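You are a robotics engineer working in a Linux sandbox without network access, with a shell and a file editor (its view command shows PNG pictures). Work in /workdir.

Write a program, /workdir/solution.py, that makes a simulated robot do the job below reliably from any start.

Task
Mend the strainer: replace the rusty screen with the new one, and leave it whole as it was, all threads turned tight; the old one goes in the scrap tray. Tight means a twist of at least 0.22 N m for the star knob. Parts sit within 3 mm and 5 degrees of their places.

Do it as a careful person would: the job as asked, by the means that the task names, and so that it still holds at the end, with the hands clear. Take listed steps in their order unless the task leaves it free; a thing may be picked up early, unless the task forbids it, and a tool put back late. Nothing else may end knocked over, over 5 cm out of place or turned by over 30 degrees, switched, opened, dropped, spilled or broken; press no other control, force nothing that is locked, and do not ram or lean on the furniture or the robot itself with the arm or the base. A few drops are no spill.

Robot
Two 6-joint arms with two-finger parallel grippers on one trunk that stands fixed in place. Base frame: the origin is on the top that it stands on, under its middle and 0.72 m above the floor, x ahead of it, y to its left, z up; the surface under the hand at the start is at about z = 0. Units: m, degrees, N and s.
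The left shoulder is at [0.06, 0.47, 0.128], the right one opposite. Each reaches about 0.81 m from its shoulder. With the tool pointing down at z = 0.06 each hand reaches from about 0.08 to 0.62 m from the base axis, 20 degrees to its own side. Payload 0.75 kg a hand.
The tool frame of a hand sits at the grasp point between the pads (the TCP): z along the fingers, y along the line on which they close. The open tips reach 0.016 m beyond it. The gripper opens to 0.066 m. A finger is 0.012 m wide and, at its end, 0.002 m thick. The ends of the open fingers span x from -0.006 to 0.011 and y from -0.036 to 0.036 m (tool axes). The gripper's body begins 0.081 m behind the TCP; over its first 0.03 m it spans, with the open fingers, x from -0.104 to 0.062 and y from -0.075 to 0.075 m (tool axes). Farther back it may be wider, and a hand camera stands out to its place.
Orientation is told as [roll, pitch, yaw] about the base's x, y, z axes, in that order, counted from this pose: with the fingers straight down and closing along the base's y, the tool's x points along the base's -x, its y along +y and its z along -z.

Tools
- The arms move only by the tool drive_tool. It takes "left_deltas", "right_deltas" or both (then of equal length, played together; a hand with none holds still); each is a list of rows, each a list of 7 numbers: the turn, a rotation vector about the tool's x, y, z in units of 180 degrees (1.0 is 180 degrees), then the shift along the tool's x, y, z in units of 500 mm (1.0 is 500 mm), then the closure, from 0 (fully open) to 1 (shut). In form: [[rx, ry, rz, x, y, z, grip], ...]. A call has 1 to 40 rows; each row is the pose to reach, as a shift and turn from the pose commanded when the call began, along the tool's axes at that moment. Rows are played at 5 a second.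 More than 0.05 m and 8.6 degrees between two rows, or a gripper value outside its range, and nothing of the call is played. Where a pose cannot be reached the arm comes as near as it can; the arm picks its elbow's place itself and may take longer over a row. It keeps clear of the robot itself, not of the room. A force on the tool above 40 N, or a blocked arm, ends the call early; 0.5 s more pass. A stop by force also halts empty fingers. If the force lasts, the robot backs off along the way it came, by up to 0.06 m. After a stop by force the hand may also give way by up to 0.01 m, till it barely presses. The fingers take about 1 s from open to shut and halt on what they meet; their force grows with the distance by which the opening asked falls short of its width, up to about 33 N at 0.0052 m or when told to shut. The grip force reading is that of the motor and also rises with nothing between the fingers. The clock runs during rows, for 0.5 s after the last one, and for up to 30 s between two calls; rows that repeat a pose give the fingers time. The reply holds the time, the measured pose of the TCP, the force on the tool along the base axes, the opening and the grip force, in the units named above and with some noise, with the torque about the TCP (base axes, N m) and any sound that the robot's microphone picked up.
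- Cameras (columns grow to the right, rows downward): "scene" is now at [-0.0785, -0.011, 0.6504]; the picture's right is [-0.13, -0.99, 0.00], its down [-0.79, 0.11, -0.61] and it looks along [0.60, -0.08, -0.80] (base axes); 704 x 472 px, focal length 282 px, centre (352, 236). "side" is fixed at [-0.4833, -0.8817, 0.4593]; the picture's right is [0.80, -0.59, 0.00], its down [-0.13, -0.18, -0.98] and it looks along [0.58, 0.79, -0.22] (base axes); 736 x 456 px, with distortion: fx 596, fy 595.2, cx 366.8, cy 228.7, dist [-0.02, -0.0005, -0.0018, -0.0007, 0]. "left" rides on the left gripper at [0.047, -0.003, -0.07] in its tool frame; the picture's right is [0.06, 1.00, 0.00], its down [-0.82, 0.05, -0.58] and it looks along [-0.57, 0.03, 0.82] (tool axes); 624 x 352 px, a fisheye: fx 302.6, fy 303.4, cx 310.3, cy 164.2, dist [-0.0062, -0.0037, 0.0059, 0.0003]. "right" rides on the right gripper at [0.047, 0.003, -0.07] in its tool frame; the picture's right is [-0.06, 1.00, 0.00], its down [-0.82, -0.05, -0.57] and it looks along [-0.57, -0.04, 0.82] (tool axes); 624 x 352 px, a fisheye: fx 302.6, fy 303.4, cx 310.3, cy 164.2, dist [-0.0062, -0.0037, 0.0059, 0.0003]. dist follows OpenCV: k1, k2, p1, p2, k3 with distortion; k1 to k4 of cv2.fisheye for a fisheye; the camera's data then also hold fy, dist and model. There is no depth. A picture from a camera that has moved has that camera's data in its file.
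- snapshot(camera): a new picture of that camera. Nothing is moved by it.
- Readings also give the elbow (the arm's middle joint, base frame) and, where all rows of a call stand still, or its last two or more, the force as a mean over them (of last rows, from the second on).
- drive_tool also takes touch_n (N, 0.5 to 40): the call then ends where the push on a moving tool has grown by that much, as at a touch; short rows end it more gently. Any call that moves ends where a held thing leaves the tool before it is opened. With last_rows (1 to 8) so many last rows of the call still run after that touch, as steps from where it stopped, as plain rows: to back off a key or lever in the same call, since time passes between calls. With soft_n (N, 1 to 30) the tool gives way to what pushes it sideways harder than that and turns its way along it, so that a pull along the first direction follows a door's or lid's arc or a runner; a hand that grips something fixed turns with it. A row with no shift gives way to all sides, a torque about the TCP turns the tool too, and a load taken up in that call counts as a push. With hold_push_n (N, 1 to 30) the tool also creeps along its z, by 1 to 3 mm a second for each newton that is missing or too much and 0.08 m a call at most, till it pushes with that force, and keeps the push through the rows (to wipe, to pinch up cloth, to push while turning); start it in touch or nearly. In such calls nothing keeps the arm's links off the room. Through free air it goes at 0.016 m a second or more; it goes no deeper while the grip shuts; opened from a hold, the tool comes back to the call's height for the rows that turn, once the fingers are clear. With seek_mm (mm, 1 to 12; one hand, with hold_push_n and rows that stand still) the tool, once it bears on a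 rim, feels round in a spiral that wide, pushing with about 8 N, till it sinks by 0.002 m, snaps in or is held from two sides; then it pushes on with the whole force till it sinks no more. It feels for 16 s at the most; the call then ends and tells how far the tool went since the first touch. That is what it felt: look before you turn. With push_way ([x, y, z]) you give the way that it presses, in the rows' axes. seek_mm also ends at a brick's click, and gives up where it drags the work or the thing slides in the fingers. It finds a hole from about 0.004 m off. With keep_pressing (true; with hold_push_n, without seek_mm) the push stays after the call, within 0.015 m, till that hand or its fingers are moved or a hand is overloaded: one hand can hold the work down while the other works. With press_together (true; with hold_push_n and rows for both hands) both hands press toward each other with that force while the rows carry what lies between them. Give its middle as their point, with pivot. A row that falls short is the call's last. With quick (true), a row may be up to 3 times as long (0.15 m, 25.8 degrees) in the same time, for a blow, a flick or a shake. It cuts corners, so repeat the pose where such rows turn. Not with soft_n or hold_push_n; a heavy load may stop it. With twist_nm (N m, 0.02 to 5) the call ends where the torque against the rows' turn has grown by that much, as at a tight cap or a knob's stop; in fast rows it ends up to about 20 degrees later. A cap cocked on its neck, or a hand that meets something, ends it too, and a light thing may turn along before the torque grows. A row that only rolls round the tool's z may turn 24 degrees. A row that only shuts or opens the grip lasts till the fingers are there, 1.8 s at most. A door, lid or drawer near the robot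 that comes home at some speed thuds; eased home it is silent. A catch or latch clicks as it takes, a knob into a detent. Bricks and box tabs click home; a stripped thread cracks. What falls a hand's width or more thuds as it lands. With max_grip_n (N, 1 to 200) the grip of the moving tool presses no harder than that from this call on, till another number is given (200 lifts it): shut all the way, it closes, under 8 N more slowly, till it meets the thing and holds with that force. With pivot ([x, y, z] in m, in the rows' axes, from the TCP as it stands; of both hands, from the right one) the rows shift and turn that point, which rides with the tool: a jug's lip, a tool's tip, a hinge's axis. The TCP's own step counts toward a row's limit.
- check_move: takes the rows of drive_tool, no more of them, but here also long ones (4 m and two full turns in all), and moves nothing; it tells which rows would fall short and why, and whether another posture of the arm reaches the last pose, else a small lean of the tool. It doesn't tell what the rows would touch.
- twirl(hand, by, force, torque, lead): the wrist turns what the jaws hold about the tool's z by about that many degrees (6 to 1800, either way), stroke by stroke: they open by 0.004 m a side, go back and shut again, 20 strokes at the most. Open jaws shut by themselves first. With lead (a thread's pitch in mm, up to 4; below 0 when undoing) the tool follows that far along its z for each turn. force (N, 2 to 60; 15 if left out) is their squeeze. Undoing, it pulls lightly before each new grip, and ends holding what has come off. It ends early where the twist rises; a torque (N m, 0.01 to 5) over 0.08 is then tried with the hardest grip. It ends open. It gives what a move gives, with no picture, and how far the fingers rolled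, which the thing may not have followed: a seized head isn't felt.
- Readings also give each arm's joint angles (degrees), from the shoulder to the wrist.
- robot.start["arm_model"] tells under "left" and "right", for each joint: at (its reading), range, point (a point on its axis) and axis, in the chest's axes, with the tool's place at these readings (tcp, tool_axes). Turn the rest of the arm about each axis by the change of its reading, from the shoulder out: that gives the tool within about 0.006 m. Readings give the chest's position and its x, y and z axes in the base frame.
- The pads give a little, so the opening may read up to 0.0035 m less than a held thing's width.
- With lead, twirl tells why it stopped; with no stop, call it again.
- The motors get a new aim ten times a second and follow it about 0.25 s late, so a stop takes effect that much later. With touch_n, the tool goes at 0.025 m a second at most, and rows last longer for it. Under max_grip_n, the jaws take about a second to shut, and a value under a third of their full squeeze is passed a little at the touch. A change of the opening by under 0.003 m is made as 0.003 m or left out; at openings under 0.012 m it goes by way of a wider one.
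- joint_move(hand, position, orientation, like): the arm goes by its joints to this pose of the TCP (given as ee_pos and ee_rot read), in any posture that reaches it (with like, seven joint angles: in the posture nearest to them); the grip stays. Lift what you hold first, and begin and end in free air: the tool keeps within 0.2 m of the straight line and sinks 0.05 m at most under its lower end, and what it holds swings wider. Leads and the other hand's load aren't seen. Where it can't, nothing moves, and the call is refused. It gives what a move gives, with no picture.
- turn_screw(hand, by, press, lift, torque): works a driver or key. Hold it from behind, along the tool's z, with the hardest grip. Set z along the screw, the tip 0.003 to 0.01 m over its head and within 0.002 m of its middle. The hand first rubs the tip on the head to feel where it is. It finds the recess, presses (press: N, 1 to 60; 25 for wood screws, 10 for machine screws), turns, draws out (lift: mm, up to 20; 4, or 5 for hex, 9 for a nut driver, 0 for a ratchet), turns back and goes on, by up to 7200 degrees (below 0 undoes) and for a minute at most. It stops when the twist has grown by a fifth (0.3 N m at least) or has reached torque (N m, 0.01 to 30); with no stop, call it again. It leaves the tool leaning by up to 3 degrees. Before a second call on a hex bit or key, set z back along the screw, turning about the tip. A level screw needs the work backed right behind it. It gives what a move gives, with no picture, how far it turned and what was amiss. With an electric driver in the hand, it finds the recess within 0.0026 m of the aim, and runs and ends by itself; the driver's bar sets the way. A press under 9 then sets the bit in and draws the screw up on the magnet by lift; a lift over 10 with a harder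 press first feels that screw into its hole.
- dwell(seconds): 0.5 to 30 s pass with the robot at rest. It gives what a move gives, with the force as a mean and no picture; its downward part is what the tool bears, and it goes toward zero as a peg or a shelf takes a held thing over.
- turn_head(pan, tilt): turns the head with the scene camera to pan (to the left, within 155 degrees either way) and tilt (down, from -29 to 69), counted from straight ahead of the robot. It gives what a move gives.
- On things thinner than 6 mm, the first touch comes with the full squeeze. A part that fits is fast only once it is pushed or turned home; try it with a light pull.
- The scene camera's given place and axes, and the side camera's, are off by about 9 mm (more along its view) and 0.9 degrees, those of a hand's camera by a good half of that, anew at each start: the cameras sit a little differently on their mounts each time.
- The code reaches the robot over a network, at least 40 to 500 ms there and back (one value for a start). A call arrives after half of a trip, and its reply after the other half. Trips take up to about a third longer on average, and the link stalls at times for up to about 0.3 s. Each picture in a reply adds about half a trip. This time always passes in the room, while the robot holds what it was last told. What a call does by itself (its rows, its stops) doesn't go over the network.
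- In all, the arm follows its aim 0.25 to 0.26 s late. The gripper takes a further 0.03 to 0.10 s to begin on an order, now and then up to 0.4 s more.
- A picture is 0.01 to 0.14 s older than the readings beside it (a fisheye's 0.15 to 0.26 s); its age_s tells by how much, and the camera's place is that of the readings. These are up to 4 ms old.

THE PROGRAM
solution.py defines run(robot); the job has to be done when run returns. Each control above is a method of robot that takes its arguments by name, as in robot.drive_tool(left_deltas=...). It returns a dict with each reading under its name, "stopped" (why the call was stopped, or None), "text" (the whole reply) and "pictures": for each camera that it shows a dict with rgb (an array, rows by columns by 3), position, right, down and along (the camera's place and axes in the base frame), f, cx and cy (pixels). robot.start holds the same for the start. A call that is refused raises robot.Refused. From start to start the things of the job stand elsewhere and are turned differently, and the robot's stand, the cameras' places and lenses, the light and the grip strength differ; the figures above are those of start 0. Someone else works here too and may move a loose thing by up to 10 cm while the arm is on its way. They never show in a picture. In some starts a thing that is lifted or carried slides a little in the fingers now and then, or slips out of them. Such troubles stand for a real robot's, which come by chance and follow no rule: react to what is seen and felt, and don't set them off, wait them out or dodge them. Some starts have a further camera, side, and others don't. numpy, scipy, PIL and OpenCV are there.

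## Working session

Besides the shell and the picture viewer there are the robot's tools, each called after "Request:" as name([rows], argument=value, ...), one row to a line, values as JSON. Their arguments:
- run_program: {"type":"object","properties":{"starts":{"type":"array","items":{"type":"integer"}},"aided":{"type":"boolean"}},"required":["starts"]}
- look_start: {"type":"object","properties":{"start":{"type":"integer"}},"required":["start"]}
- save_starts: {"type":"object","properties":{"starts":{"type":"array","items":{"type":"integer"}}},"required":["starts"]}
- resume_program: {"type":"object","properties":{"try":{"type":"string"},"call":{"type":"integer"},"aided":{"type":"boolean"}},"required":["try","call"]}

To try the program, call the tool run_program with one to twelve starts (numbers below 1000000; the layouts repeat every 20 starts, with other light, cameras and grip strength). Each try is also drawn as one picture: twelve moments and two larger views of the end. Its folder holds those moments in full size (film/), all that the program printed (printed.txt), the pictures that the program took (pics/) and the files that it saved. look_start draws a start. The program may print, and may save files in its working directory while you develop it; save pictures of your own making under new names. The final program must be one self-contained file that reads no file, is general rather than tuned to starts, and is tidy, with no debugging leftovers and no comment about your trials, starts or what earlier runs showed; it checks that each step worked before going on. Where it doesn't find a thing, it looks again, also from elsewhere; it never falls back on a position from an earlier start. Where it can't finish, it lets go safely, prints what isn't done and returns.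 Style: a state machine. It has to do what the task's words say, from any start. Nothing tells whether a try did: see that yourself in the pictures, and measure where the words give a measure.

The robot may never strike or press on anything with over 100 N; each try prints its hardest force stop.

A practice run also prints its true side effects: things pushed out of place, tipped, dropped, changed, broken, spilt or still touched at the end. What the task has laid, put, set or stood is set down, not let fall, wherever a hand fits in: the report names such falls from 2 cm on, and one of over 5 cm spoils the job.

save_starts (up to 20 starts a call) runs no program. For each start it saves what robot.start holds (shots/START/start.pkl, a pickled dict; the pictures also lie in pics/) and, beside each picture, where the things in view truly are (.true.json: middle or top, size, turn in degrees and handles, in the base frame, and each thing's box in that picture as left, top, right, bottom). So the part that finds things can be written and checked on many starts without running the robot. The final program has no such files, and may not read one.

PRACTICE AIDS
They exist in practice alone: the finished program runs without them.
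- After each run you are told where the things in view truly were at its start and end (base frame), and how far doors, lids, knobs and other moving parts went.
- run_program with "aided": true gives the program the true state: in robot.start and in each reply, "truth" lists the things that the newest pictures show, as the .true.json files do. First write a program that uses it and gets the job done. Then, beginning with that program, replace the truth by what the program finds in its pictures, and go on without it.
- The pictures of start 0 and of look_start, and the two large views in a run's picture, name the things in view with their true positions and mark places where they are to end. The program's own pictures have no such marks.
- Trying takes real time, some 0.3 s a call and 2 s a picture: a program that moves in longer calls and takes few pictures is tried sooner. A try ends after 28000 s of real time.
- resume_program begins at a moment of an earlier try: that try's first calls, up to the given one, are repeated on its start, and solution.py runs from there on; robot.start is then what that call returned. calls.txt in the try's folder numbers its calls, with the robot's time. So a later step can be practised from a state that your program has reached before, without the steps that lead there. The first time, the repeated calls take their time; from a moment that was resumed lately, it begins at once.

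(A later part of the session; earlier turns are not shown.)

```bash
cd /workdir && ls && wc -l src/*.py && cat mk.sh
```

```text
dev
mk.sh
pics
runs
shots
solution.py
src
start0
view
    99 src/a_geometry.py
   117 src/b_solids.py
    98 src/c_parts.py
   278 src/d_vision.py
   279 src/e_arm.py
   309 src/f_bench.py
   482 src/g_hand.py
   395 src/h_job.py
  2057 total
#!/bin/bash
# usage: mk.sh [dev files to append]
cd /workdir
if [ -n "$1" ]; then cat src/[a-z]_*.py dev/hook.py dev/state.py "$@" > solution.py; else cat src/[a-z]_*.py > solution.py; fi
cat src/[a-z]_*.py dev/hook.py > dev/lib.py
python3 -c "import ast;ast.parse(open('solution.py').read())"
```

```bash
cd /workdir && cat src/g_hand.py
```

```text
# ---------------------------------------------------------------- handling

FINGERTIP = 0.016
CLUTTER_HEIGHT = 0.08
THINNEST = 0.01
LIGHT_PULL = 19.0
LEVERS = np.array([0.4, 0.4, 0.35, 0.2, 0.2, 0.1])
SLIDING = sigmas([0.3, 1.0, 0.3], [0.6, 0.2, 5])


class Hand(Arm):
    """An arm that knows the bench and what it holds."""

    def __init__(self, robot, side, bench):
        super().__init__(robot, side)
        self.bench, self.held, self.grip, self.parked = bench, None, EYE, False
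        self.chance = np.random.default_rng(0)

    @property
    def shoulder(self):
        return apply(self.base(self.errors), self.chain.pivots[0])

    @property
    def load(self):
        return placed(self.held.hull, self.tool @ self.grip) if self.held else []

    def look(self):
        view = self.picture()
        self.sight(view, self.bench.landmarks(), self.bench.surroundings() + self.load)
        return view

    # -- getting about

    def riders(self, width=None):
        """Points on the hand and its load; on the hand alone where an opening is given."""
        if width is not None or self.held is None:
            return hand_points(width or self.width)
        return np.vstack([hand_points(self.width), apply(self.grip, self.held.points)])

    def hang(self, where):
        """How far the hand and its load reach down below the tool in a pose."""
        return where[2, 3] - apply(where, self.riders())[:, 2].min()

    def room(self, path, *without, width=None):
        """How near the hand, its load and the forearm come to anything along a path, or the palm to the table."""
        base, riders, hand, forearm = self.nudge @ self.base(self.errors), self.riders(width), [], []
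        for joints in path:
            tool, pivots, _ = self.chain.forward(joints + self.errors[:6])
            hand.append(apply(base @ tool, riders))
            forearm.append(apply(base, np.linspace(pivots[2], pivots[4], 8)[2:]))
        return min(self.bench.clearance(np.vstack(hand), *without).min(), np.array(hand)[:, :len(PALM), 2].min(),
                   self.bench.clearance(np.vstack(forearm), *without).min() - 0.035)

    def drawn_in(self, target, height):
        """The joints for a pose raised to a height; drawn toward the shoulder and straightened as the reach needs."""
        inward = (self.shoulder - target[:3, 3]) * [1, 1, 0]
        for where in [target] + [above(target[:3, 3], heading(target))] * int(lean(target) < 174):
            for share in np.arange(0, 0.3, 0.02):
                joints = self.posture(shift(*(share * inward)) @ raised(where, height - target[2, 3]))
                if joints is not None:
                    return joints
        return None

    def crossing(self, target, goal, margin):
        """The lowest free way up, across and down to a pose with these joints, or None."""
        start, needed = self.tool, min(margin, self.room([self.joints]), self.room([goal])) - 2 * MM
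        lowest = max(start[2, 3], target[2, 3])
        if norm((target - start)[:2, 3]) > 0.02:
            lowest = max(lowest, CLUTTER_HEIGHT + max(self.hang(start), self.hang(target)))
        over_strainer = [pose(where[:3, :3], [0.02, 0, 0]) for where in (start, target)]
        for height in np.arange(lowest, max(0.37, lowest + MM), 0.02):
            for via in ([], over_strainer):
                corners = [self.drawn_in(where, height) for where in (start, *via, target)]
                if all(corner is not None for corner in corners):
                    path = self.subdivided([self.joints, *corners, goal])
                    if self.room(path) >= needed:
                        return path
        return None

    def detour(self, goal, margin):
        """A way to these joints that is grown at random from both ends, gaining room and height; or None."""
        def measure(joints):
            tool = self.model_tool(joints, self.errors)
            return tool[:3, 3], self.room([joints]), tool[2, 3] - self.hang(tool)

        def free(joints):
            point, room, height = measure(joints)
            return (room + 2 * MM > min(margin, *(r + 0.05 * norm(point - p) for p, r, _ in ends)) and
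                    height + 2 * MM > min(CLUTTER_HEIGHT, *(h + 0.7 * norm((point - p)[:2]) for p, _, h in ends)))

        def steps(start, aim):
            return np.linspace(start, aim, int(norm((aim - start) * LEVERS) / 0.012) + 2)[1:]

        def grow(tree, aim):
            branch = min(tree, key=lambda branch: norm((branch[-1] - aim) * LEVERS))
            for joints in itertools.takewhile(free, steps(branch[-1], aim)):
                branch = branch + [joints]
                tree.append(branch)
            return branch

        ends, trees = [measure(self.joints), measure(goal)], [[[self.joints]], [[goal]]]
        for side in [0, 1] * 150:
            swing = self.chance.normal(0, np.radians([20, 15, 25, 5, 12, 70])) * self.chance.uniform(0.15, 1)
            swing[4] -= swing[1] + swing[2]
            near = trees[side][self.chance.integers(len(trees[side]))][-1]
            branch = grow(trees[side], np.clip(near + swing, *EASY_JOINTS))
            other = grow(trees[1 - side], branch[-1])
            if np.allclose(branch[-1], other[-1]):
                way, corners = (branch + other[::-1])[::-1 if side else 1], [self.joints]
                while len(way) > 1:
                    shortcuts = (i for i in range(len(way) - 1, 1, -3) if all(map(free, steps(way[0], way[i]))))
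                    way = way[next(shortcuts, 1):]
                    corners.append(way[0])
                return self.subdivided(corners)
        return None

    def route(self, target, margin):
        """A way to a pose that keeps clear of everything, or None."""
        goal = self.posture(target)
        return None if goal is None else (self.crossing(target, goal, margin) or self.crossing(target, goal, margin / 2)
                                          or self.detour(goal, margin * 0.7))

    def subdivided(self, corners):
        path = []
        for a, b in zip(corners, corners[1:]):
            length = norm((self.chain.forward(a)[0] - self.chain.forward(b)[0])[:3, 3])
            count = int(np.ceil(max(length / 0.025, np.degrees(np.abs(b - a).max()) / 7, 1)))
            path += list(np.linspace(a, b, count + 1)[1:]) + [b] * int(length > 0.02)
        return path

    def try_to_go(self, targets, margin=0.02):
        """Travel to the first of these poses to which there is a way. Gives that pose, or None."""
        for target in itertools.islice(targets, 8):
            path = self.route(target, margin)
            if path is not None:
                self.parked = False
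                self.travel(path)
                self.nudge = EYE
                return target
        return None

    def go(self, targets, margin=0.02):
        target = self.try_to_go(targets, margin)
        if target is None:
            raise Trouble(f"the {self.side} hand finds no free way")
        return target

    def ranked(self, targets, lift=0.0, least_room=0.004, without=(), width=None):
        """Those poses that the hand can take and rise from; the roomy and near ones first."""
        choices = []
        for target in targets:
            path = [self.posture(target)] + ([self.posture(raised(target, lift))] if lift else [])
            if all(joints is not None for joints in path):
                room = self.room(path, *without, width=width)
                if room > least_room:
                    strain = np.maximum(0, np.abs(path[0][2:]) - np.radians([145, 30, 110, 125])).sum()
                    effort = abs(path[0][5] - self.joints[5]) + 4 * strain
                    choices.append((effort - 300 * min(room - least_room, 0.016), target))
        return [target for _, target in sorted(choices, key=itemgetter(0))]

    def viewpoints(self, point, radius):
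        """Yields groups of poses from which the camera has a free view of what lies round a point, the best first."""
        def sees(tool):
            eye = apply(tool @ self.mount, np.zeros(3))
            distance = norm(point - eye)
            return cast(self.bench.scene(), eye, (point - eye)[None] / distance)[0][0] > distance - radius

        for aside, back in ((0.04, 0), (0.06, 0.04), (0, 0), (0.08, 0.08), (0, 0.05), (0.1, 0.12)):
            tools = [above(point, yaw) @ shift(aside, 0, -0.05 - 1.5 * radius - back) for yaw in range(0, 360, 30)]
            yield self.ranked(filter(sees, tools), least_room=0.02)

    def views_of(self, point, radius, count):
        """Views of a point from up to so many sides; from worse places only where there would not be two."""
        views, yaws = [], []
        self.set_opening(OPEN_WIDTH)
        for apart in (75, 25):
            for tools in self.viewpoints(point, radius):
                while len(views) < count:
                    reached = self.try_to_go(tool for tool in tools
                                             if all(abs(wrap(heading(tool) - yaw)) > apart for yaw in yaws))
                    if reached is None:
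                        break
                    views.append(self.look())
                    yaws.append(heading(reached))
                if len(views) >= min(count, 2):
                    return views
        return views

    def rest_pose(self):
        return self.base_guess @ above((0.2, 0.36 if self.side == "left" else -0.36, 0.33), 0)

    def park(self):
        if self.parked:
            return
        if self.bench.overview is None:
            corners = [self.drawn_in(self.tool, max(self.tool[2, 3], 0.33)), self.posture(self.rest_pose())]
            self.travel(self.subdivided([self.joints] + [joints for joints in corners if joints is not None]))
        else:
            self.go([self.rest_pose()])
        self.parked = True

    def learn_errors(self):
        """Look at the strainer from several sides, until the arm knows where it truly is."""
        rolls = []
        while len(self.sightings) < 4:
            if self.closure:
                self.set_opening(OPEN_WIDTH)
            depth, margin = (0.2, 0.045) if len(self.sightings) < 2 else (0.15, 0.025)
            choices = []
            for yaw, further in itertools.product(range(0, 360, 20), (0, 0.05, 0.1, 0.15)):
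                ahead = 0.03 + 0.045 * abs(np.sin(np.radians(yaw))) + further
                for tool in self.ranked([above((0, 0, 0.04), yaw) @ shift(ahead, 0, -depth)], least_room=margin):
                    roll = self.posture(tool)[5]
                    novelty = min([abs(roll - other) for other in rolls] + [1.2])
                    choices.append((novelty - 4 * further - 0.1 * abs(roll - self.joints[5]), tool))
            if len(rolls) == 8 or not choices:
                raise Trouble(f"the {self.side} hand cannot make out the strainer")
            self.go([tool for _, tool in sorted(choices, key=lambda choice: -choice[0])], margin)
            self.look()
            rolls.append(self.joints[5])

    # -- holding

    def squeeze(self, part):
        self.set_opening(0)
        least = part.width - 3.5 * MM if lean(part.place) < 20 else THINNEST
        if not least < self.width < 2 * part.radius + 3.5 * MM:
            raise Trouble(f"the fingers missed the {part.name}")

    def still_holds(self):
        if self.held and self.width < THINNEST:
            self.held.last_seen, self.held = self.tool[:3, 3], None
        return self.held is not None

    def check_hold(self):
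        part = self.held
        if not self.still_holds():
            raise Trouble(f"the {part.name} has slipped out")

    def regauge(self):
        """Find how far the held part has slid in the fingers. False where it does not look as it should."""
        part, view = self.held, self.look()
        tool = view.camera @ inv(self.mount)
        slides = np.arange(-6, 18, 0.5)[:, None] * MM * tool[:3, 2]
        scores = likeness(view, view.slopes(1.2), placed(part.marks, tool @ self.grip), slides)
        start = shift(*slides[scores.argmax()]) @ tool
        fit = fit_part([view], part.marks, start, self.bench.scene(), SLIDING, (4, 3, 2, 2), offset=self.grip)
        if not fit.good:
            return False
        self.grip = inv(tool) @ fit.where @ self.grip
        return True

    def sink(self, target, stride):
        """Go down to a pose, pushing only lightly if something is in the way. Gives the height left."""
        aim = target
        for _ in range(2):
            if not self.follow(self.plan([aim], stride)):
                raise self.halt()
            left = self.off(target)[2]
            if left < 1.5 * MM:
                break
            aim = raised(target, -min(left, 3 * MM))
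        return left

    def rise(self, height, stride=0.008):
        tool = self.tool
        self.move(above(tool[:3, 3] + [0, 0, height], heading(tool)) if lean(tool) > 177 else raised(tool, height),
                  stride=stride)

    def back_off(self, height, most):
        """Rise straight toward a height, as far as the reach allows."""
        for rise in np.arange(min(height - self.tool[2, 3], most), 0, -0.01):
            if self.posture(raised(self.tool, rise)) is not None:
                return self.rise(rise)

    def grasps(self, part, place, suits=None):
        """The poses that the hand can take to grip a part as nearly from its top as there is room for.

        suits(hand, grip) tells whether the part's pose in the tool frame will do for what is to come.
        """
        slant = partial(part.slant, place)
        for _, grasps in itertools.groupby(sorted(part.grasps(place), key=slant), slant):
            tools = self.ranked(grasps, part.entry + 0.025, 0.001, self.bench.seated() if part.seated else [part],
                                part.opening)
            tools = [tool for tool in part.as_taken(tools, place)[:6] if not suits or suits(self, inv(tool) @ place)]
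            if tools:
                return tools
        return []

    def rough_grasps(self, part):
        """Poses that get hold of a part somehow where there is little room. They may brush against loose things."""
        others = [thing for thing in self.bench.things if thing is not part]
        tools = self.ranked(part.grasps(part.place, rough=True), 0.015, 0, others, part.opening)
        return self.ranked(tools, 0.03, -0.012, [part], part.opening)

    def reach_for(self, part, grasp):
        """Bring the open fingers down round a part."""
        over = apply(part.place, part.points)[:, 2].max() + FINGERTIP + 0.014 - grasp[2, 3]
        self.set_opening(part.opening)
        self.go([raised(grasp, over)])
        view = self.look()
        if part.foot(part.place)[2] < ALOFT:
            found = self.bench.track(view, part)
            if found is None:
                raise Trouble(f"the {part.name} is not where it was")
            part.place, grasp = found, found @ inv(part.place) @ grasp
        self.settle(raised(grasp, over), 0.8 * MM)
        if self.sink(grasp, 0.006) > 4 * MM:
            raise Trouble(f"the fingers do not get down beside the {part.name}")

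    def pick_up(self, part, grasp):
        self.reach_for(part, grasp)
        self.squeeze(part)
        if not part.seated:
            across = (self.tool[:3, 3] - part.foot(part.place)) @ self.tool[:3, 1] * self.tool[:3, 1] * [1, 1, 0]
            part.place = shift(*across) @ part.place
        if part.stands:
            fit = fit_part([self.picture()], part.marks, part.place, self.bench.scene(part), ON_A_LEVEL, (8, 4, 2, 2))
            if not fit.good:
                raise Trouble(f"the {part.name} does not look right in the fingers")
            part.place = fit.where
        self.lift(part)

    def lift(self, part):
        self.held, self.grip = part, inv(self.tool) @ part.place
        if part.seated and not isinstance(part, Knob):
            part.yaw_taken = heading(self.tool)
        foot = part.foot(part.place)[2]
        height = part.seat[2, 3] + part.entry + 0.022 - foot if foot > ALOFT else 0.02
        part.place, part.seated = None, False
        self.rise(max(height, 0.006), 0.005)
        self.check_hold()

    def let_go(self):
        """Open the fingers and rise clear of the part, which stays where it is."""
        part, self.held = self.held, None
        part.place = self.tool @ self.grip
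        self.set_opening(part.opening)
        self.rise(apply(part.place, part.points)[:, 2].max() + FINGERTIP + 0.025 - self.tool[2, 3])

    def landings(self, part, grip, spots):
        """Tool poses that set a held part down on one of these spots, in the most upright rest that they can.

        A part that cannot be stood up at once is laid so that the next grip gets nearer to its top.
        """
        def leads_on(place):
            return any(part.slant(place, tool) < max(rest - 30, 45) for tool in self.grasps(part, place)[:1])

        def touching_down(tilt):
            tool = above(np.zeros(3), 90) @ turn(hinge, tilt)
            return shift(*-part.foot(tool @ grip)) @ tool

        hinge, sideways = ("x", -grip[1, 2]) if abs(grip[1, 2]) > 0.7 else ("y", grip[0, 2])
        slant = np.degrees(np.arctan2(sideways, -grip[2, 2]))
        for rest, slack in itertools.product(part.rests, range(0, part.rights_itself + 1, 10)):
            tilt = slant - np.copysign(rest, slant)
            level = touching_down(tilt - np.copysign(slack, tilt))
            at_rest = inv(level) @ touching_down(tilt) @ grip
            if slack <= abs(tilt) and apply(level, hand_points(part.opening))[:, 2].min() > 0:
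                for spot in spots:
                    tools = self.ranked([where @ level for where in part.turned(spot)], 0.07, 0.012, (), part.opening)
                    yield from itertools.islice(
                        (tool for tool in tools if rest in part.good_rests or leads_on(tool @ at_rest)), 1)

    def can_land(self, part, grip, spots):
        return any(True for _ in self.landings(part, grip, spots))

    def has_room_for(self, part):
        spots = self.bench.free_spots(part, self.shoulder, self.shoulder)
        return self.can_land(part, inv(above((0, 0, part.grip_height), 90)), spots)

    def hover(self, spots, height):
        """Bring the held part over the first of these spots that the hand can get to. Gives the pose for landing."""
        over = self.go(raised(tool, height) for tool in self.landings(self.held, self.grip, spots))
        self.settle(over, 2 * MM)
        self.check_hold()
        place = raised(over @ self.grip, -height)
        if lean(place) < 20:
            self.regauge()
        return place @ inv(self.grip)

    def put_down(self, landing):
        self.follow(self.plan([raised(landing, -2.5 * MM)], 0.004))
        self.check_hold()
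        self.let_go()

    def put_aside(self, next_hand):
        self.put_down(self.hover(self.bench.free_spots(self.held, self.shoulder, next_hand.shoulder), 0.02))

    # -- fitting

    def seatings(self, part, grip, seat):
        """Tool poses that hold a part in its seat."""
        tools = [where @ inv(grip) for where in part.turned(seat)]
        lift = part.seat[2, 3] + part.entry + 0.025 - seat[2, 3]
        return part.as_taken(self.ranked(tools, lift, -0.002, self.bench.seated(), part.opening), seat)

    def insert(self, seat):
        """Lower the held part into its seat, feeling round for it where it does not go in at once."""
        entry = self.held.seat[2, 3] + self.held.entry - seat[2, 3]
        over = self.go(raised(tool, entry + 0.022) for tool in self.seatings(self.held, self.grip, seat))
        self.lower_into(raised(over, -entry - 0.022) @ self.grip, entry)

    def lower_into(self, seat, entry):
        part = self.held
        for dx, dy in [(0, 0), (0, 0), (1, 0), (-1, 0), (0, 1), (0, -1)]:
            self.check_hold()
            if not self.regauge():
                raise Trouble(f"the {part.name} has shifted in the fingers")
            target = shift(dx * MM, dy * MM) @ seat @ inv(self.grip)
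            self.settle(raised(target, entry + 0.004), 0.3 * MM, self.grip)
            entered = entry < 0.01 or self.sink(raised(target, entry - 0.008), 0.002) < 4 * MM
            if entered:
                self.follow(self.plan([raised(target, -2 * MM)], 0.002))
                self.check_hold()
                if self.off(seat @ inv(self.grip))[2] > 2.5 * MM:
                    self.regauge()
                if self.off(seat @ inv(self.grip))[2] < 3 * MM:
                    return
            self.move(raised(seat @ inv(self.grip), entry + 0.012), stride=0.005)
        raise Trouble(f"the {part.name} does not go into its seat")

    # -- turning

    def sweep(self, point):
        """The lowest and highest yaw between which the hand is free to roll over a point."""
        joints = self.posture(above(point, heading(self.tool)))
        if joints is None:
            joints = self.posture(above(point, heading(self.tool) + 180))
        if joints is None:
            raise Trouble(f"the {self.side} hand cannot reach the knob")
        middle = np.r_[joints[:5], 0]
        way = np.sign(self.chain.forward(middle)[2][5, 2])
        rolls = np.arange(-165, 166, 5)
        free = [self.room([np.r_[joints[:5], way * np.radians(roll)]], *self.bench.seated(), width=0.05) > 0.015
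                for roll in rolls]
        runs = [list(run) for is_free, run in itertools.groupby(zip(rolls, free), lambda pair: pair[1]) if is_free]
        run = max(runs, key=len, default=[])
        if len(run) < 28:
            raise Trouble("there is no room to turn the knob")
        yaw = heading(self.model_tool(middle, self.errors))
        return yaw + run[0][0], yaw + run[-1][0]

    def tug(self):
        """Pull lightly at what the fingers hold. True where it stays fast; the pull is then taken off again."""
        start, command = self.tool, self.command
        moved = self.follow(self.plan([raised(start, 0.006)], 0.003))
        for _ in range(8):
            if not moved or self.force[2] < -LIGHT_PULL:
                break
            if self.off(start)[2] > 0.008:
                return False
            moved = self.nudge_by([shift(z=-0.003)])
        self.drive([command])
        return True

    def tighten(self, twist):
        """Turn on in small steps until the twist is there. False where the wrist runs out of turn before."""
        twists = []
        while len(twists) < 24 and abs(self.commanded[5]) < np.radians(168):
            self.nudge_by([turn("z", 2.5)] * 3)
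            twists.append(self.twist)
            if len(twists) > 1 and np.mean(twists[-2:]) > twist:
                return True
        return False

    def wind_back(self, degrees):
        self.set_opening(0.05)
        self.nudge_by(rolled(degrees, 22))

    def centre_on(self, target):
        for _ in range(3):
            if norm(self.off(target) * [1, 1, 0.5]) > 1.2 * MM:
                self.move(target)


def rolled(degrees, step):
    """Steps that roll the tool anticlockwise, as seen from above."""
    count = int(np.ceil(abs(degrees) / step))
    return [turn("z", -degrees * i / count) for i in range(1, count + 1)]
```

```bash
cd /workdir && cat src/h_job.py
```

```text
# ---------------------------------------------------------------- the job

HEAD_POSES = [(5, 62), (-15, 56), (25, 56), (5, 48), (5, 69)]
TIGHT_TWIST = 0.42
MOST_FAILURES = 10
MOST_MOVES = 8


class Job:
    """The steps of the job. Each may be begun again after trouble, and raises Trouble unless it has worked."""

    def __init__(self, robot):
        self.robot, self.bench, self.head, self.head_base = robot, Bench(), None, EYE
        self.hands = [Hand(robot, side, self.bench) for side in ("left", "right")]
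        self.hand, self.failures = self.hands[0], 0

    def use(self, hand):
        for other in self.hands:
            if other is not hand:
                other.park()
        self.hand = hand
        hand.learn_errors()
        self.bench.base = hand.base(hand.errors)
        return hand

    def nearest_hands(self, *places):
        return sorted(self.hands, key=lambda hand: max(norm(place[:2, 3] - hand.shoulder[:2]) for place in places))

    # -- finding things

    def overviews(self, most=None):
        for head in HEAD_POSES[:most]:
            self.withdraw()
            if head != self.head:
                self.robot.turn_head(pan=head[0], tilt=head[1])
                self.robot.dwell(seconds=0.5)
                self.head = head
            picture = self.robot.snapshot(camera="scene")["pictures"]["scene"]
            yield View(picture, self.head_base @ camera_pose(picture))

    def close_views(self, hands, point, radius, count):
        """Views of a point from up to so many sides, by the first of these hands that gets any."""
        for hand in hands:
            views = any(hand.viewpoints(point, radius)) and self.use(hand).views_of(point, radius, count)
            if views:
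                return views
        return []

    def survey(self):
        bench = self.bench
        if bench.overview is None:
            self.find_strainer()
            self.find_leaflet()
        for thing in (bench.tray, bench.new_screen):
            if thing.place is None:
                thing.place = next(self.hunt(thing), None)
            if thing.place is None:
                raise Trouble(f"the {thing.name} is not to be found")

    def find_strainer(self):
        self.head_base = EYE
        for view in self.overviews():
            score, where = search([view], partial(placed, BODY), [turn("z", yaw) for yaw in range(-90, 90, 15)],
                                  np.array([0.25, 0, 0]), 0.3, 1.8)[0]
            fit = fit_part([view], BODY, where, [], sigmas([0.01, 0.01, 10], [10, 10, 0.01]), (5, 3, 2, 2))
            if score > 0.3 and fit.share > 0.35:
                self.bench.base = self.head_base = inv(fit.where)
                for hand in self.hands:
                    hand.base_guess = self.bench.base
                return
        raise Trouble("the strainer is not to be seen")

    def find_leaflet(self):
        """Find the leaflet from the head. That it stands on the table tells how far off the head truly is."""
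        bench, leaflet = self.bench, self.bench.leaflet
        postures = [raised(posture, height * MM) for posture in leaflet.standing for height in range(-36, 37, 18)]
        for view in self.overviews():
            score, where = search([view], leaflet.looks, postures, np.array([0.3, 0, 0]), 0.3, leaflet.blur)[0]
            fit = fit_part([view], LEAFLET, where, placed(BODY), sigmas([0.5, 0.5, 5], 15), (5, 4, 3, 2, 2))
            if score > leaflet.likeness_needed and fit.good:
                eye = view.camera[:3, 3]
                correction = shift(*-eye * fit.where[2, 3] / eye[2])
                self.head_base, view.camera = correction @ self.head_base, correction @ view.camera
                leaflet.place = shift(*(correction @ fit.where)[:2, 3]) @ turn("z", heading(fit.where))
                bench.overview = bench.overview or view
                return
        if leaflet.place is None:
            raise Trouble("the leaflet is not to be seen")

    def scan(self, thing, centre):
        """Yields where a thing may lie, as a hand sees it from high over a point of the table."""
        for view in self.close_views(self.nearest_hands(shift(*centre)), np.r_[centre[:2], 0.13], 0.05, 1):
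            yield from self.bench.spot(view, thing, thing.standing + thing.lying[::2], centre, 0.2)

    def hunt(self, thing):
        """Look all over the table for a thing, from the head and then with the hands. Yields where it may be."""
        bench = self.bench
        for view in self.overviews(2):
            yield from bench.spot(view, thing, thing.standing, np.array([0.05, 0, 0]), 0.42)
        for centre in sorted(disc(0.42, 0.16), key=lambda centre: norm(centre - thing.last_seen)):
            if apply(inv(bench.base), centre)[0] > -0.1:
                yield from self.scan(thing, centre)

    def near_guesses(self, thing):
        """Yields where a thing may be: where it was, near by, or lodged on the strainer."""
        lodged = [raised(thing.seat, thing.entry)] if isinstance(thing, Part) else []
        if thing.place is not None:
            thing.last_seen = thing.place[:3, 3]
            yield thing.place
        if norm(thing.last_seen[:2]) < 0.08:
            yield from lodged
        yield from self.scan(thing, thing.last_seen)
        yield from lodged

    def examine(self, thing, guess, goals):
        """Look at a guess from several sides. Gives the merit of the likeliest pose there, that pose and a view."""
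        thing.place, top = guess, np.r_[thing.foot(guess)[:2], apply(guess, thing.points)[:, 2].max()]
        views = self.close_views(self.nearest_hands(guess, *goals), top, thing.radius, 3)
        find = (*self.bench.identify(views, thing), views[0]) if views else (0, guess, None)
        thing.place = None
        return find

    def locate(self, thing, *goals):
        """Make sure how a thing lies. Gives a view that shows it."""
        examined, best = [], (0, None, None)
        for guesses, needed in ((self.near_guesses(thing), SURE if self.failures > 2 else LIKELY),
                                (self.hunt(thing), LIKELY)):
            for guess in guesses:
                if all(norm(thing.foot(guess) - foot) > 0.012 for foot in examined):
                    examined.append(thing.foot(guess))
                    best = max(best, self.examine(thing, guess, goals), key=itemgetter(0))
                    if best[0] > SURE:
                        break
            if best[0] > needed:
                _, thing.place, view = best
                return view
        raise Trouble(f"the {thing.name} is not to be found")

    # -- moving parts

    def take(self, hands, part, grasps_of):
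        """Pick a part up with the first of these hands that can, in another way after each failure; or give None."""
        for hand in hands[::-1] if self.failures % 4 == 3 else hands:
            grasps = grasps_of(hand) and grasps_of(self.use(hand))
            if grasps:
                hand.pick_up(part, grasps[max(0, self.failures - 1) ** 2 % len(grasps)])
                return hand
        return None

    def take_somehow(self, hands, part):
        hand = (self.take(hands, part, lambda hand: hand.grasps(part, part.place))
                or self.take(hands, part, lambda hand: hand.rough_grasps(part)))
        if hand is None:
            raise Trouble(f"there is no way to grip the {part.name}")
        return hand

    def relocate(self, part, goal):
        """Move a part to a free spot from which it can be taken to a goal; more nearly upright, if it has fallen."""
        if isinstance(part, Knob) and part.over_seat:
            part.seated, part.turns = True, 0
            self.unscrew(part)
        else:
            self.take_somehow(self.nearest_hands(part.place), part).put_aside(self.nearest_hands(goal)[0])

    def put_in_order(self, part):
        """See that a loose part stands upright on the table."""
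        for _ in range(MOST_MOVES):
            self.locate(part)
            if part.stands:
                return
            self.relocate(part, part.seat)
        raise Trouble(f"the {part.name} cannot be stood up")

    def fetch(self, part, goal, suits):
        """Get a part into a hand with a grip that suits; where there is none, it is moved first. Gives that hand."""
        for _ in range(MOST_MOVES):
            if not part.seated:
                self.locate(part, goal)
            hand = self.take(self.nearest_hands(part.place, goal), part,
                             lambda hand: hand.grasps(part, part.place, suits))
            if hand:
                return hand
            self.relocate(part, goal)
        raise Trouble(f"the {part.name} cannot be gripped as it has to be")

    def fetch_for_seat(self, part):
        return self.fetch(part, part.seat,
                          lambda hand, grip: part.stands and lean(grip) > 174 and hand.seatings(part, grip, part.seat))

    def set_aside(self, hand):
        part = hand.held
        hand.put_aside(hand)
        found = self.bench.track(hand.look(), part)
        part.place = part.place if found is None else found
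        if found is None or not part.stands:
            raise Trouble(f"the {part.name} does not stand where it was put")

    def remove(self, part):
        if part.seated:
            hands = sorted(self.nearest_hands(part.seat), key=lambda hand: not hand.has_room_for(part))
            self.set_aside(self.take_somehow(hands, part))
        else:
            self.put_in_order(part)

    def scrapped(self):
        return self.bench.tray_floor(self.locate(self.bench.tray))[1] > 0.04

    def scrap(self):
        tray, part = self.bench.tray, self.bench.old_screen
        if self.scrapped() and not part.seated:
            return
        floor = [raised(tray.place, TRAY_FLOOR)]
        hand = self.fetch(part, tray.place, lambda hand, grip: hand.can_land(part, grip, floor))
        landing = hand.hover(floor, tray.height + 0.015)
        if self.bench.tray_floor(hand.look(), hand.load)[0] > 0.2:
            raise Trouble("the scrap tray is not under the hand")
        hand.put_down(landing)
        if not self.scrapped():
            raise Trouble("the rusty screen is not in the scrap tray")

    def fit(self, part):
        hand = self.fetch_for_seat(part)
        hand.insert(part.seat)
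        hand.let_go()
        if not self.bench.sits(hand.look(), part):
            raise Trouble(f"the {part.name} does not sit in its place")
        part.place, part.seated = part.seat, True

    # -- the knobs

    def grasp_knob(self, knob, undo):
        """Bring the open fingers round a knob on its stud. Gives the hand, its yaw and the limits of its yaw."""
        knob.place = knob.on_thread
        self.locate(knob)
        if not knob.over_seat:
            knob.seated = False
            raise Trouble(f"the {knob.name} has fallen off its stud")
        low, high = self.hand.sweep(knob.grasp_on_thread(0)[:3, 3])
        flat = heading(knob.place) + 90
        yaw = low + (flat - low) % 60 if undo else high - (high - flat) % 60
        knob.place = knob.on_thread @ turn("z", yaw - 90)
        self.hand.reach_for(knob, knob.grasp_on_thread(yaw))
        return self.hand, yaw, low, high

    def unscrew(self, knob):
        if not knob.seated:
            return self.put_in_order(knob)
        hand, yaw, _, high = self.grasp_knob(knob, undo=True)
        knob.tight, stroke = False, (high - yaw) // 60 * 60
        while True:
            hand.centre_on(knob.grasp_on_thread(yaw))
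            hand.squeeze(knob)
            if knob.turns == 0 and not hand.tug():
                break
            if not hand.nudge_by(rolled(stroke, 8 if knob.turns >= knob.THREAD else 20)):
                raise Trouble(f"the {knob.name} does not turn")
            knob.turns -= stroke
            knob.place = knob.on_thread @ turn("z", heading(hand.tool) - 90)
            if knob.turns <= 0 and not hand.tug():
                break
            if knob.turns < -1500:
                knob.turns = 0
                raise Trouble(f"the {knob.name} does not come off")
            hand.wind_back(-stroke)
        knob.place = raised(knob.place, hand.tool[2, 3] - knob.grip_height - knob.place[2, 3])
        hand.lift(knob)
        self.set_aside(hand)

    def start_thread(self, knob):
        """Set a knob on its stud and turn it until it holds against a light pull."""
        hand = self.fetch_for_seat(knob)
        knob.turns = 0
        low, high = hand.sweep(knob.grasp_on_thread(0)[:3, 3])
        entry, stroke = knob.seat[2, 3] + knob.entry - knob.on_thread[2, 3], (high - low - 20) // 60 * 60
        seat = knob.on_thread @ turn("z", high - heading(inv(hand.grip)))
        hand.go([raised(seat @ inv(hand.grip), entry + 0.022)])
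        for _ in range(3):
            hand.lower_into(seat, entry)
            hand.nudge_by(rolled(-stroke, 10))
            hand.check_hold()
            if hand.tug():
                hand.held, knob.place, knob.seated, knob.turns = None, seat, True, stroke
                hand.wind_back(stroke)
                return hand, high, low, high
            hand.rise(0.012)
            hand.nudge_by(rolled(stroke, 22))
        raise Trouble(f"the {knob.name} does not catch its thread")

    def screw_on(self, knob):
        if knob.seated and knob.turns <= 0:
            self.unscrew(knob)
        hand, yaw, low, high = self.grasp_knob(knob, undo=False) if knob.seated else self.start_thread(knob)
        free_twists = []
        while not knob.tight:
            hand.centre_on(knob.grasp_on_thread(yaw))
            hand.squeeze(knob)
            stroke, start = (yaw - low - 20) // 60 * 60, heading(hand.command)
            nearly_home = knob.turns + stroke > knob.THREAD - 360
            hand.nudge_by(rolled(-stroke, 6 if nearly_home else 16), twist_nm=0.15)
            free_twist = np.median(free_twists) if free_twists else 0.06
            if hand.reply["stopped"] or hand.twist > free_twist + 0.12:
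                knob.tight = hand.tighten(free_twist + TIGHT_TWIST)
            elif not nearly_home:
                free_twists.append(hand.twist)
            turned = round(start - heading(hand.command) + 15) % 360 - 15
            knob.turns += turned
            if knob.turns > knob.THREAD + 1500:
                knob.turns = knob.THREAD
                raise Trouble(f"the {knob.name} does not get tight")
            back = 0 if knob.tight else (high + 1 - yaw + turned) // 60 * 60
            hand.wind_back(back)
            yaw += back - turned
        hand.rise(0.05)
        if knob.turns < knob.THREAD - 720:
            self.unscrew(knob)
            raise Trouble(f"the {knob.name} jams before it is down")
        knob.place, knob.turns = knob.seat, knob.THREAD

    # -- trouble and the end

    def get_free(self):
        """Get the working hand empty and up into free air."""
        hand = self.hand
        if hand.parked or self.bench.overview is None:
            return
        if hand.still_holds():
            hand.back_off(0.19, 0.02)
            hand.put_aside(hand)
        else:
            hand.set_opening(max(hand.width, 0.05))
            hand.back_off(0.17, 0.045)

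    def recover(self):
        """Get ready for another attempt. Where the trouble lasts, the leaflet may have been pushed."""
        self.get_free()
        if self.failures % 3 == 2 and self.bench.overview is not None:
            self.find_leaflet()

    def put_back(self):
        """Leave what the hand still holds in its seat on the strainer."""
        hand, part = self.hand, self.hand.held
        if part:
            hand.insert(part.on_thread if isinstance(part, Knob) else part.seat)
            hand.let_go()

    def withdraw(self):
        for hand in self.hands:
            hand.park()


def steps_of(job):
    bench = job.bench
    return [("look over the bench", job.survey),
            *((f"unscrew the {knob.name}", partial(job.unscrew, knob)) for knob in bench.knobs[::-1]),
            ("lift off the clamp bar", partial(job.remove, bench.bar)),
            ("lift off the cover", partial(job.remove, bench.cover)),
            ("scrap the rusty screen", job.scrap),
            ("put in the new screen", partial(job.fit, bench.new_screen)),
            ("put on the cover", partial(job.fit, bench.cover)),
            ("put on the clamp bar", partial(job.fit, bench.bar)),
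            *((f"screw on the {knob.name}", partial(job.screw_on, knob)) for knob in bench.knobs),
            ("take the hands away", job.withdraw)]


class State(enum.Enum):
    WORKING, RECOVERING, GIVING_UP, FINISHED = range(4)


def succeeds(action):
    try:
        action()
    except Exception as trouble:
        print(f"trouble: {trouble}")
        return False
    return True


def run(robot):
    job = Job(robot)
    steps, state = steps_of(job), State.WORKING
    while state is not State.FINISHED:
        if state is State.GIVING_UP:
            for action in (job.get_free, job.put_back, job.withdraw):
                succeeds(action)
            print("not done: " + "; ".join(name for name, _ in steps))
            state = State.FINISHED
        elif not succeeds(job.recover if state is State.RECOVERING else steps[0][1]):
            job.failures += 1
            state = State.RECOVERING if job.failures < MOST_FAILURES else State.GIVING_UP
        elif state is State.RECOVERING:
            state = State.WORKING
        else:
            print(f"done: {steps[0][0]}")
            steps, job.failures = steps[1:], 0
            state = State.WORKING if steps else State.FINISHED
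```

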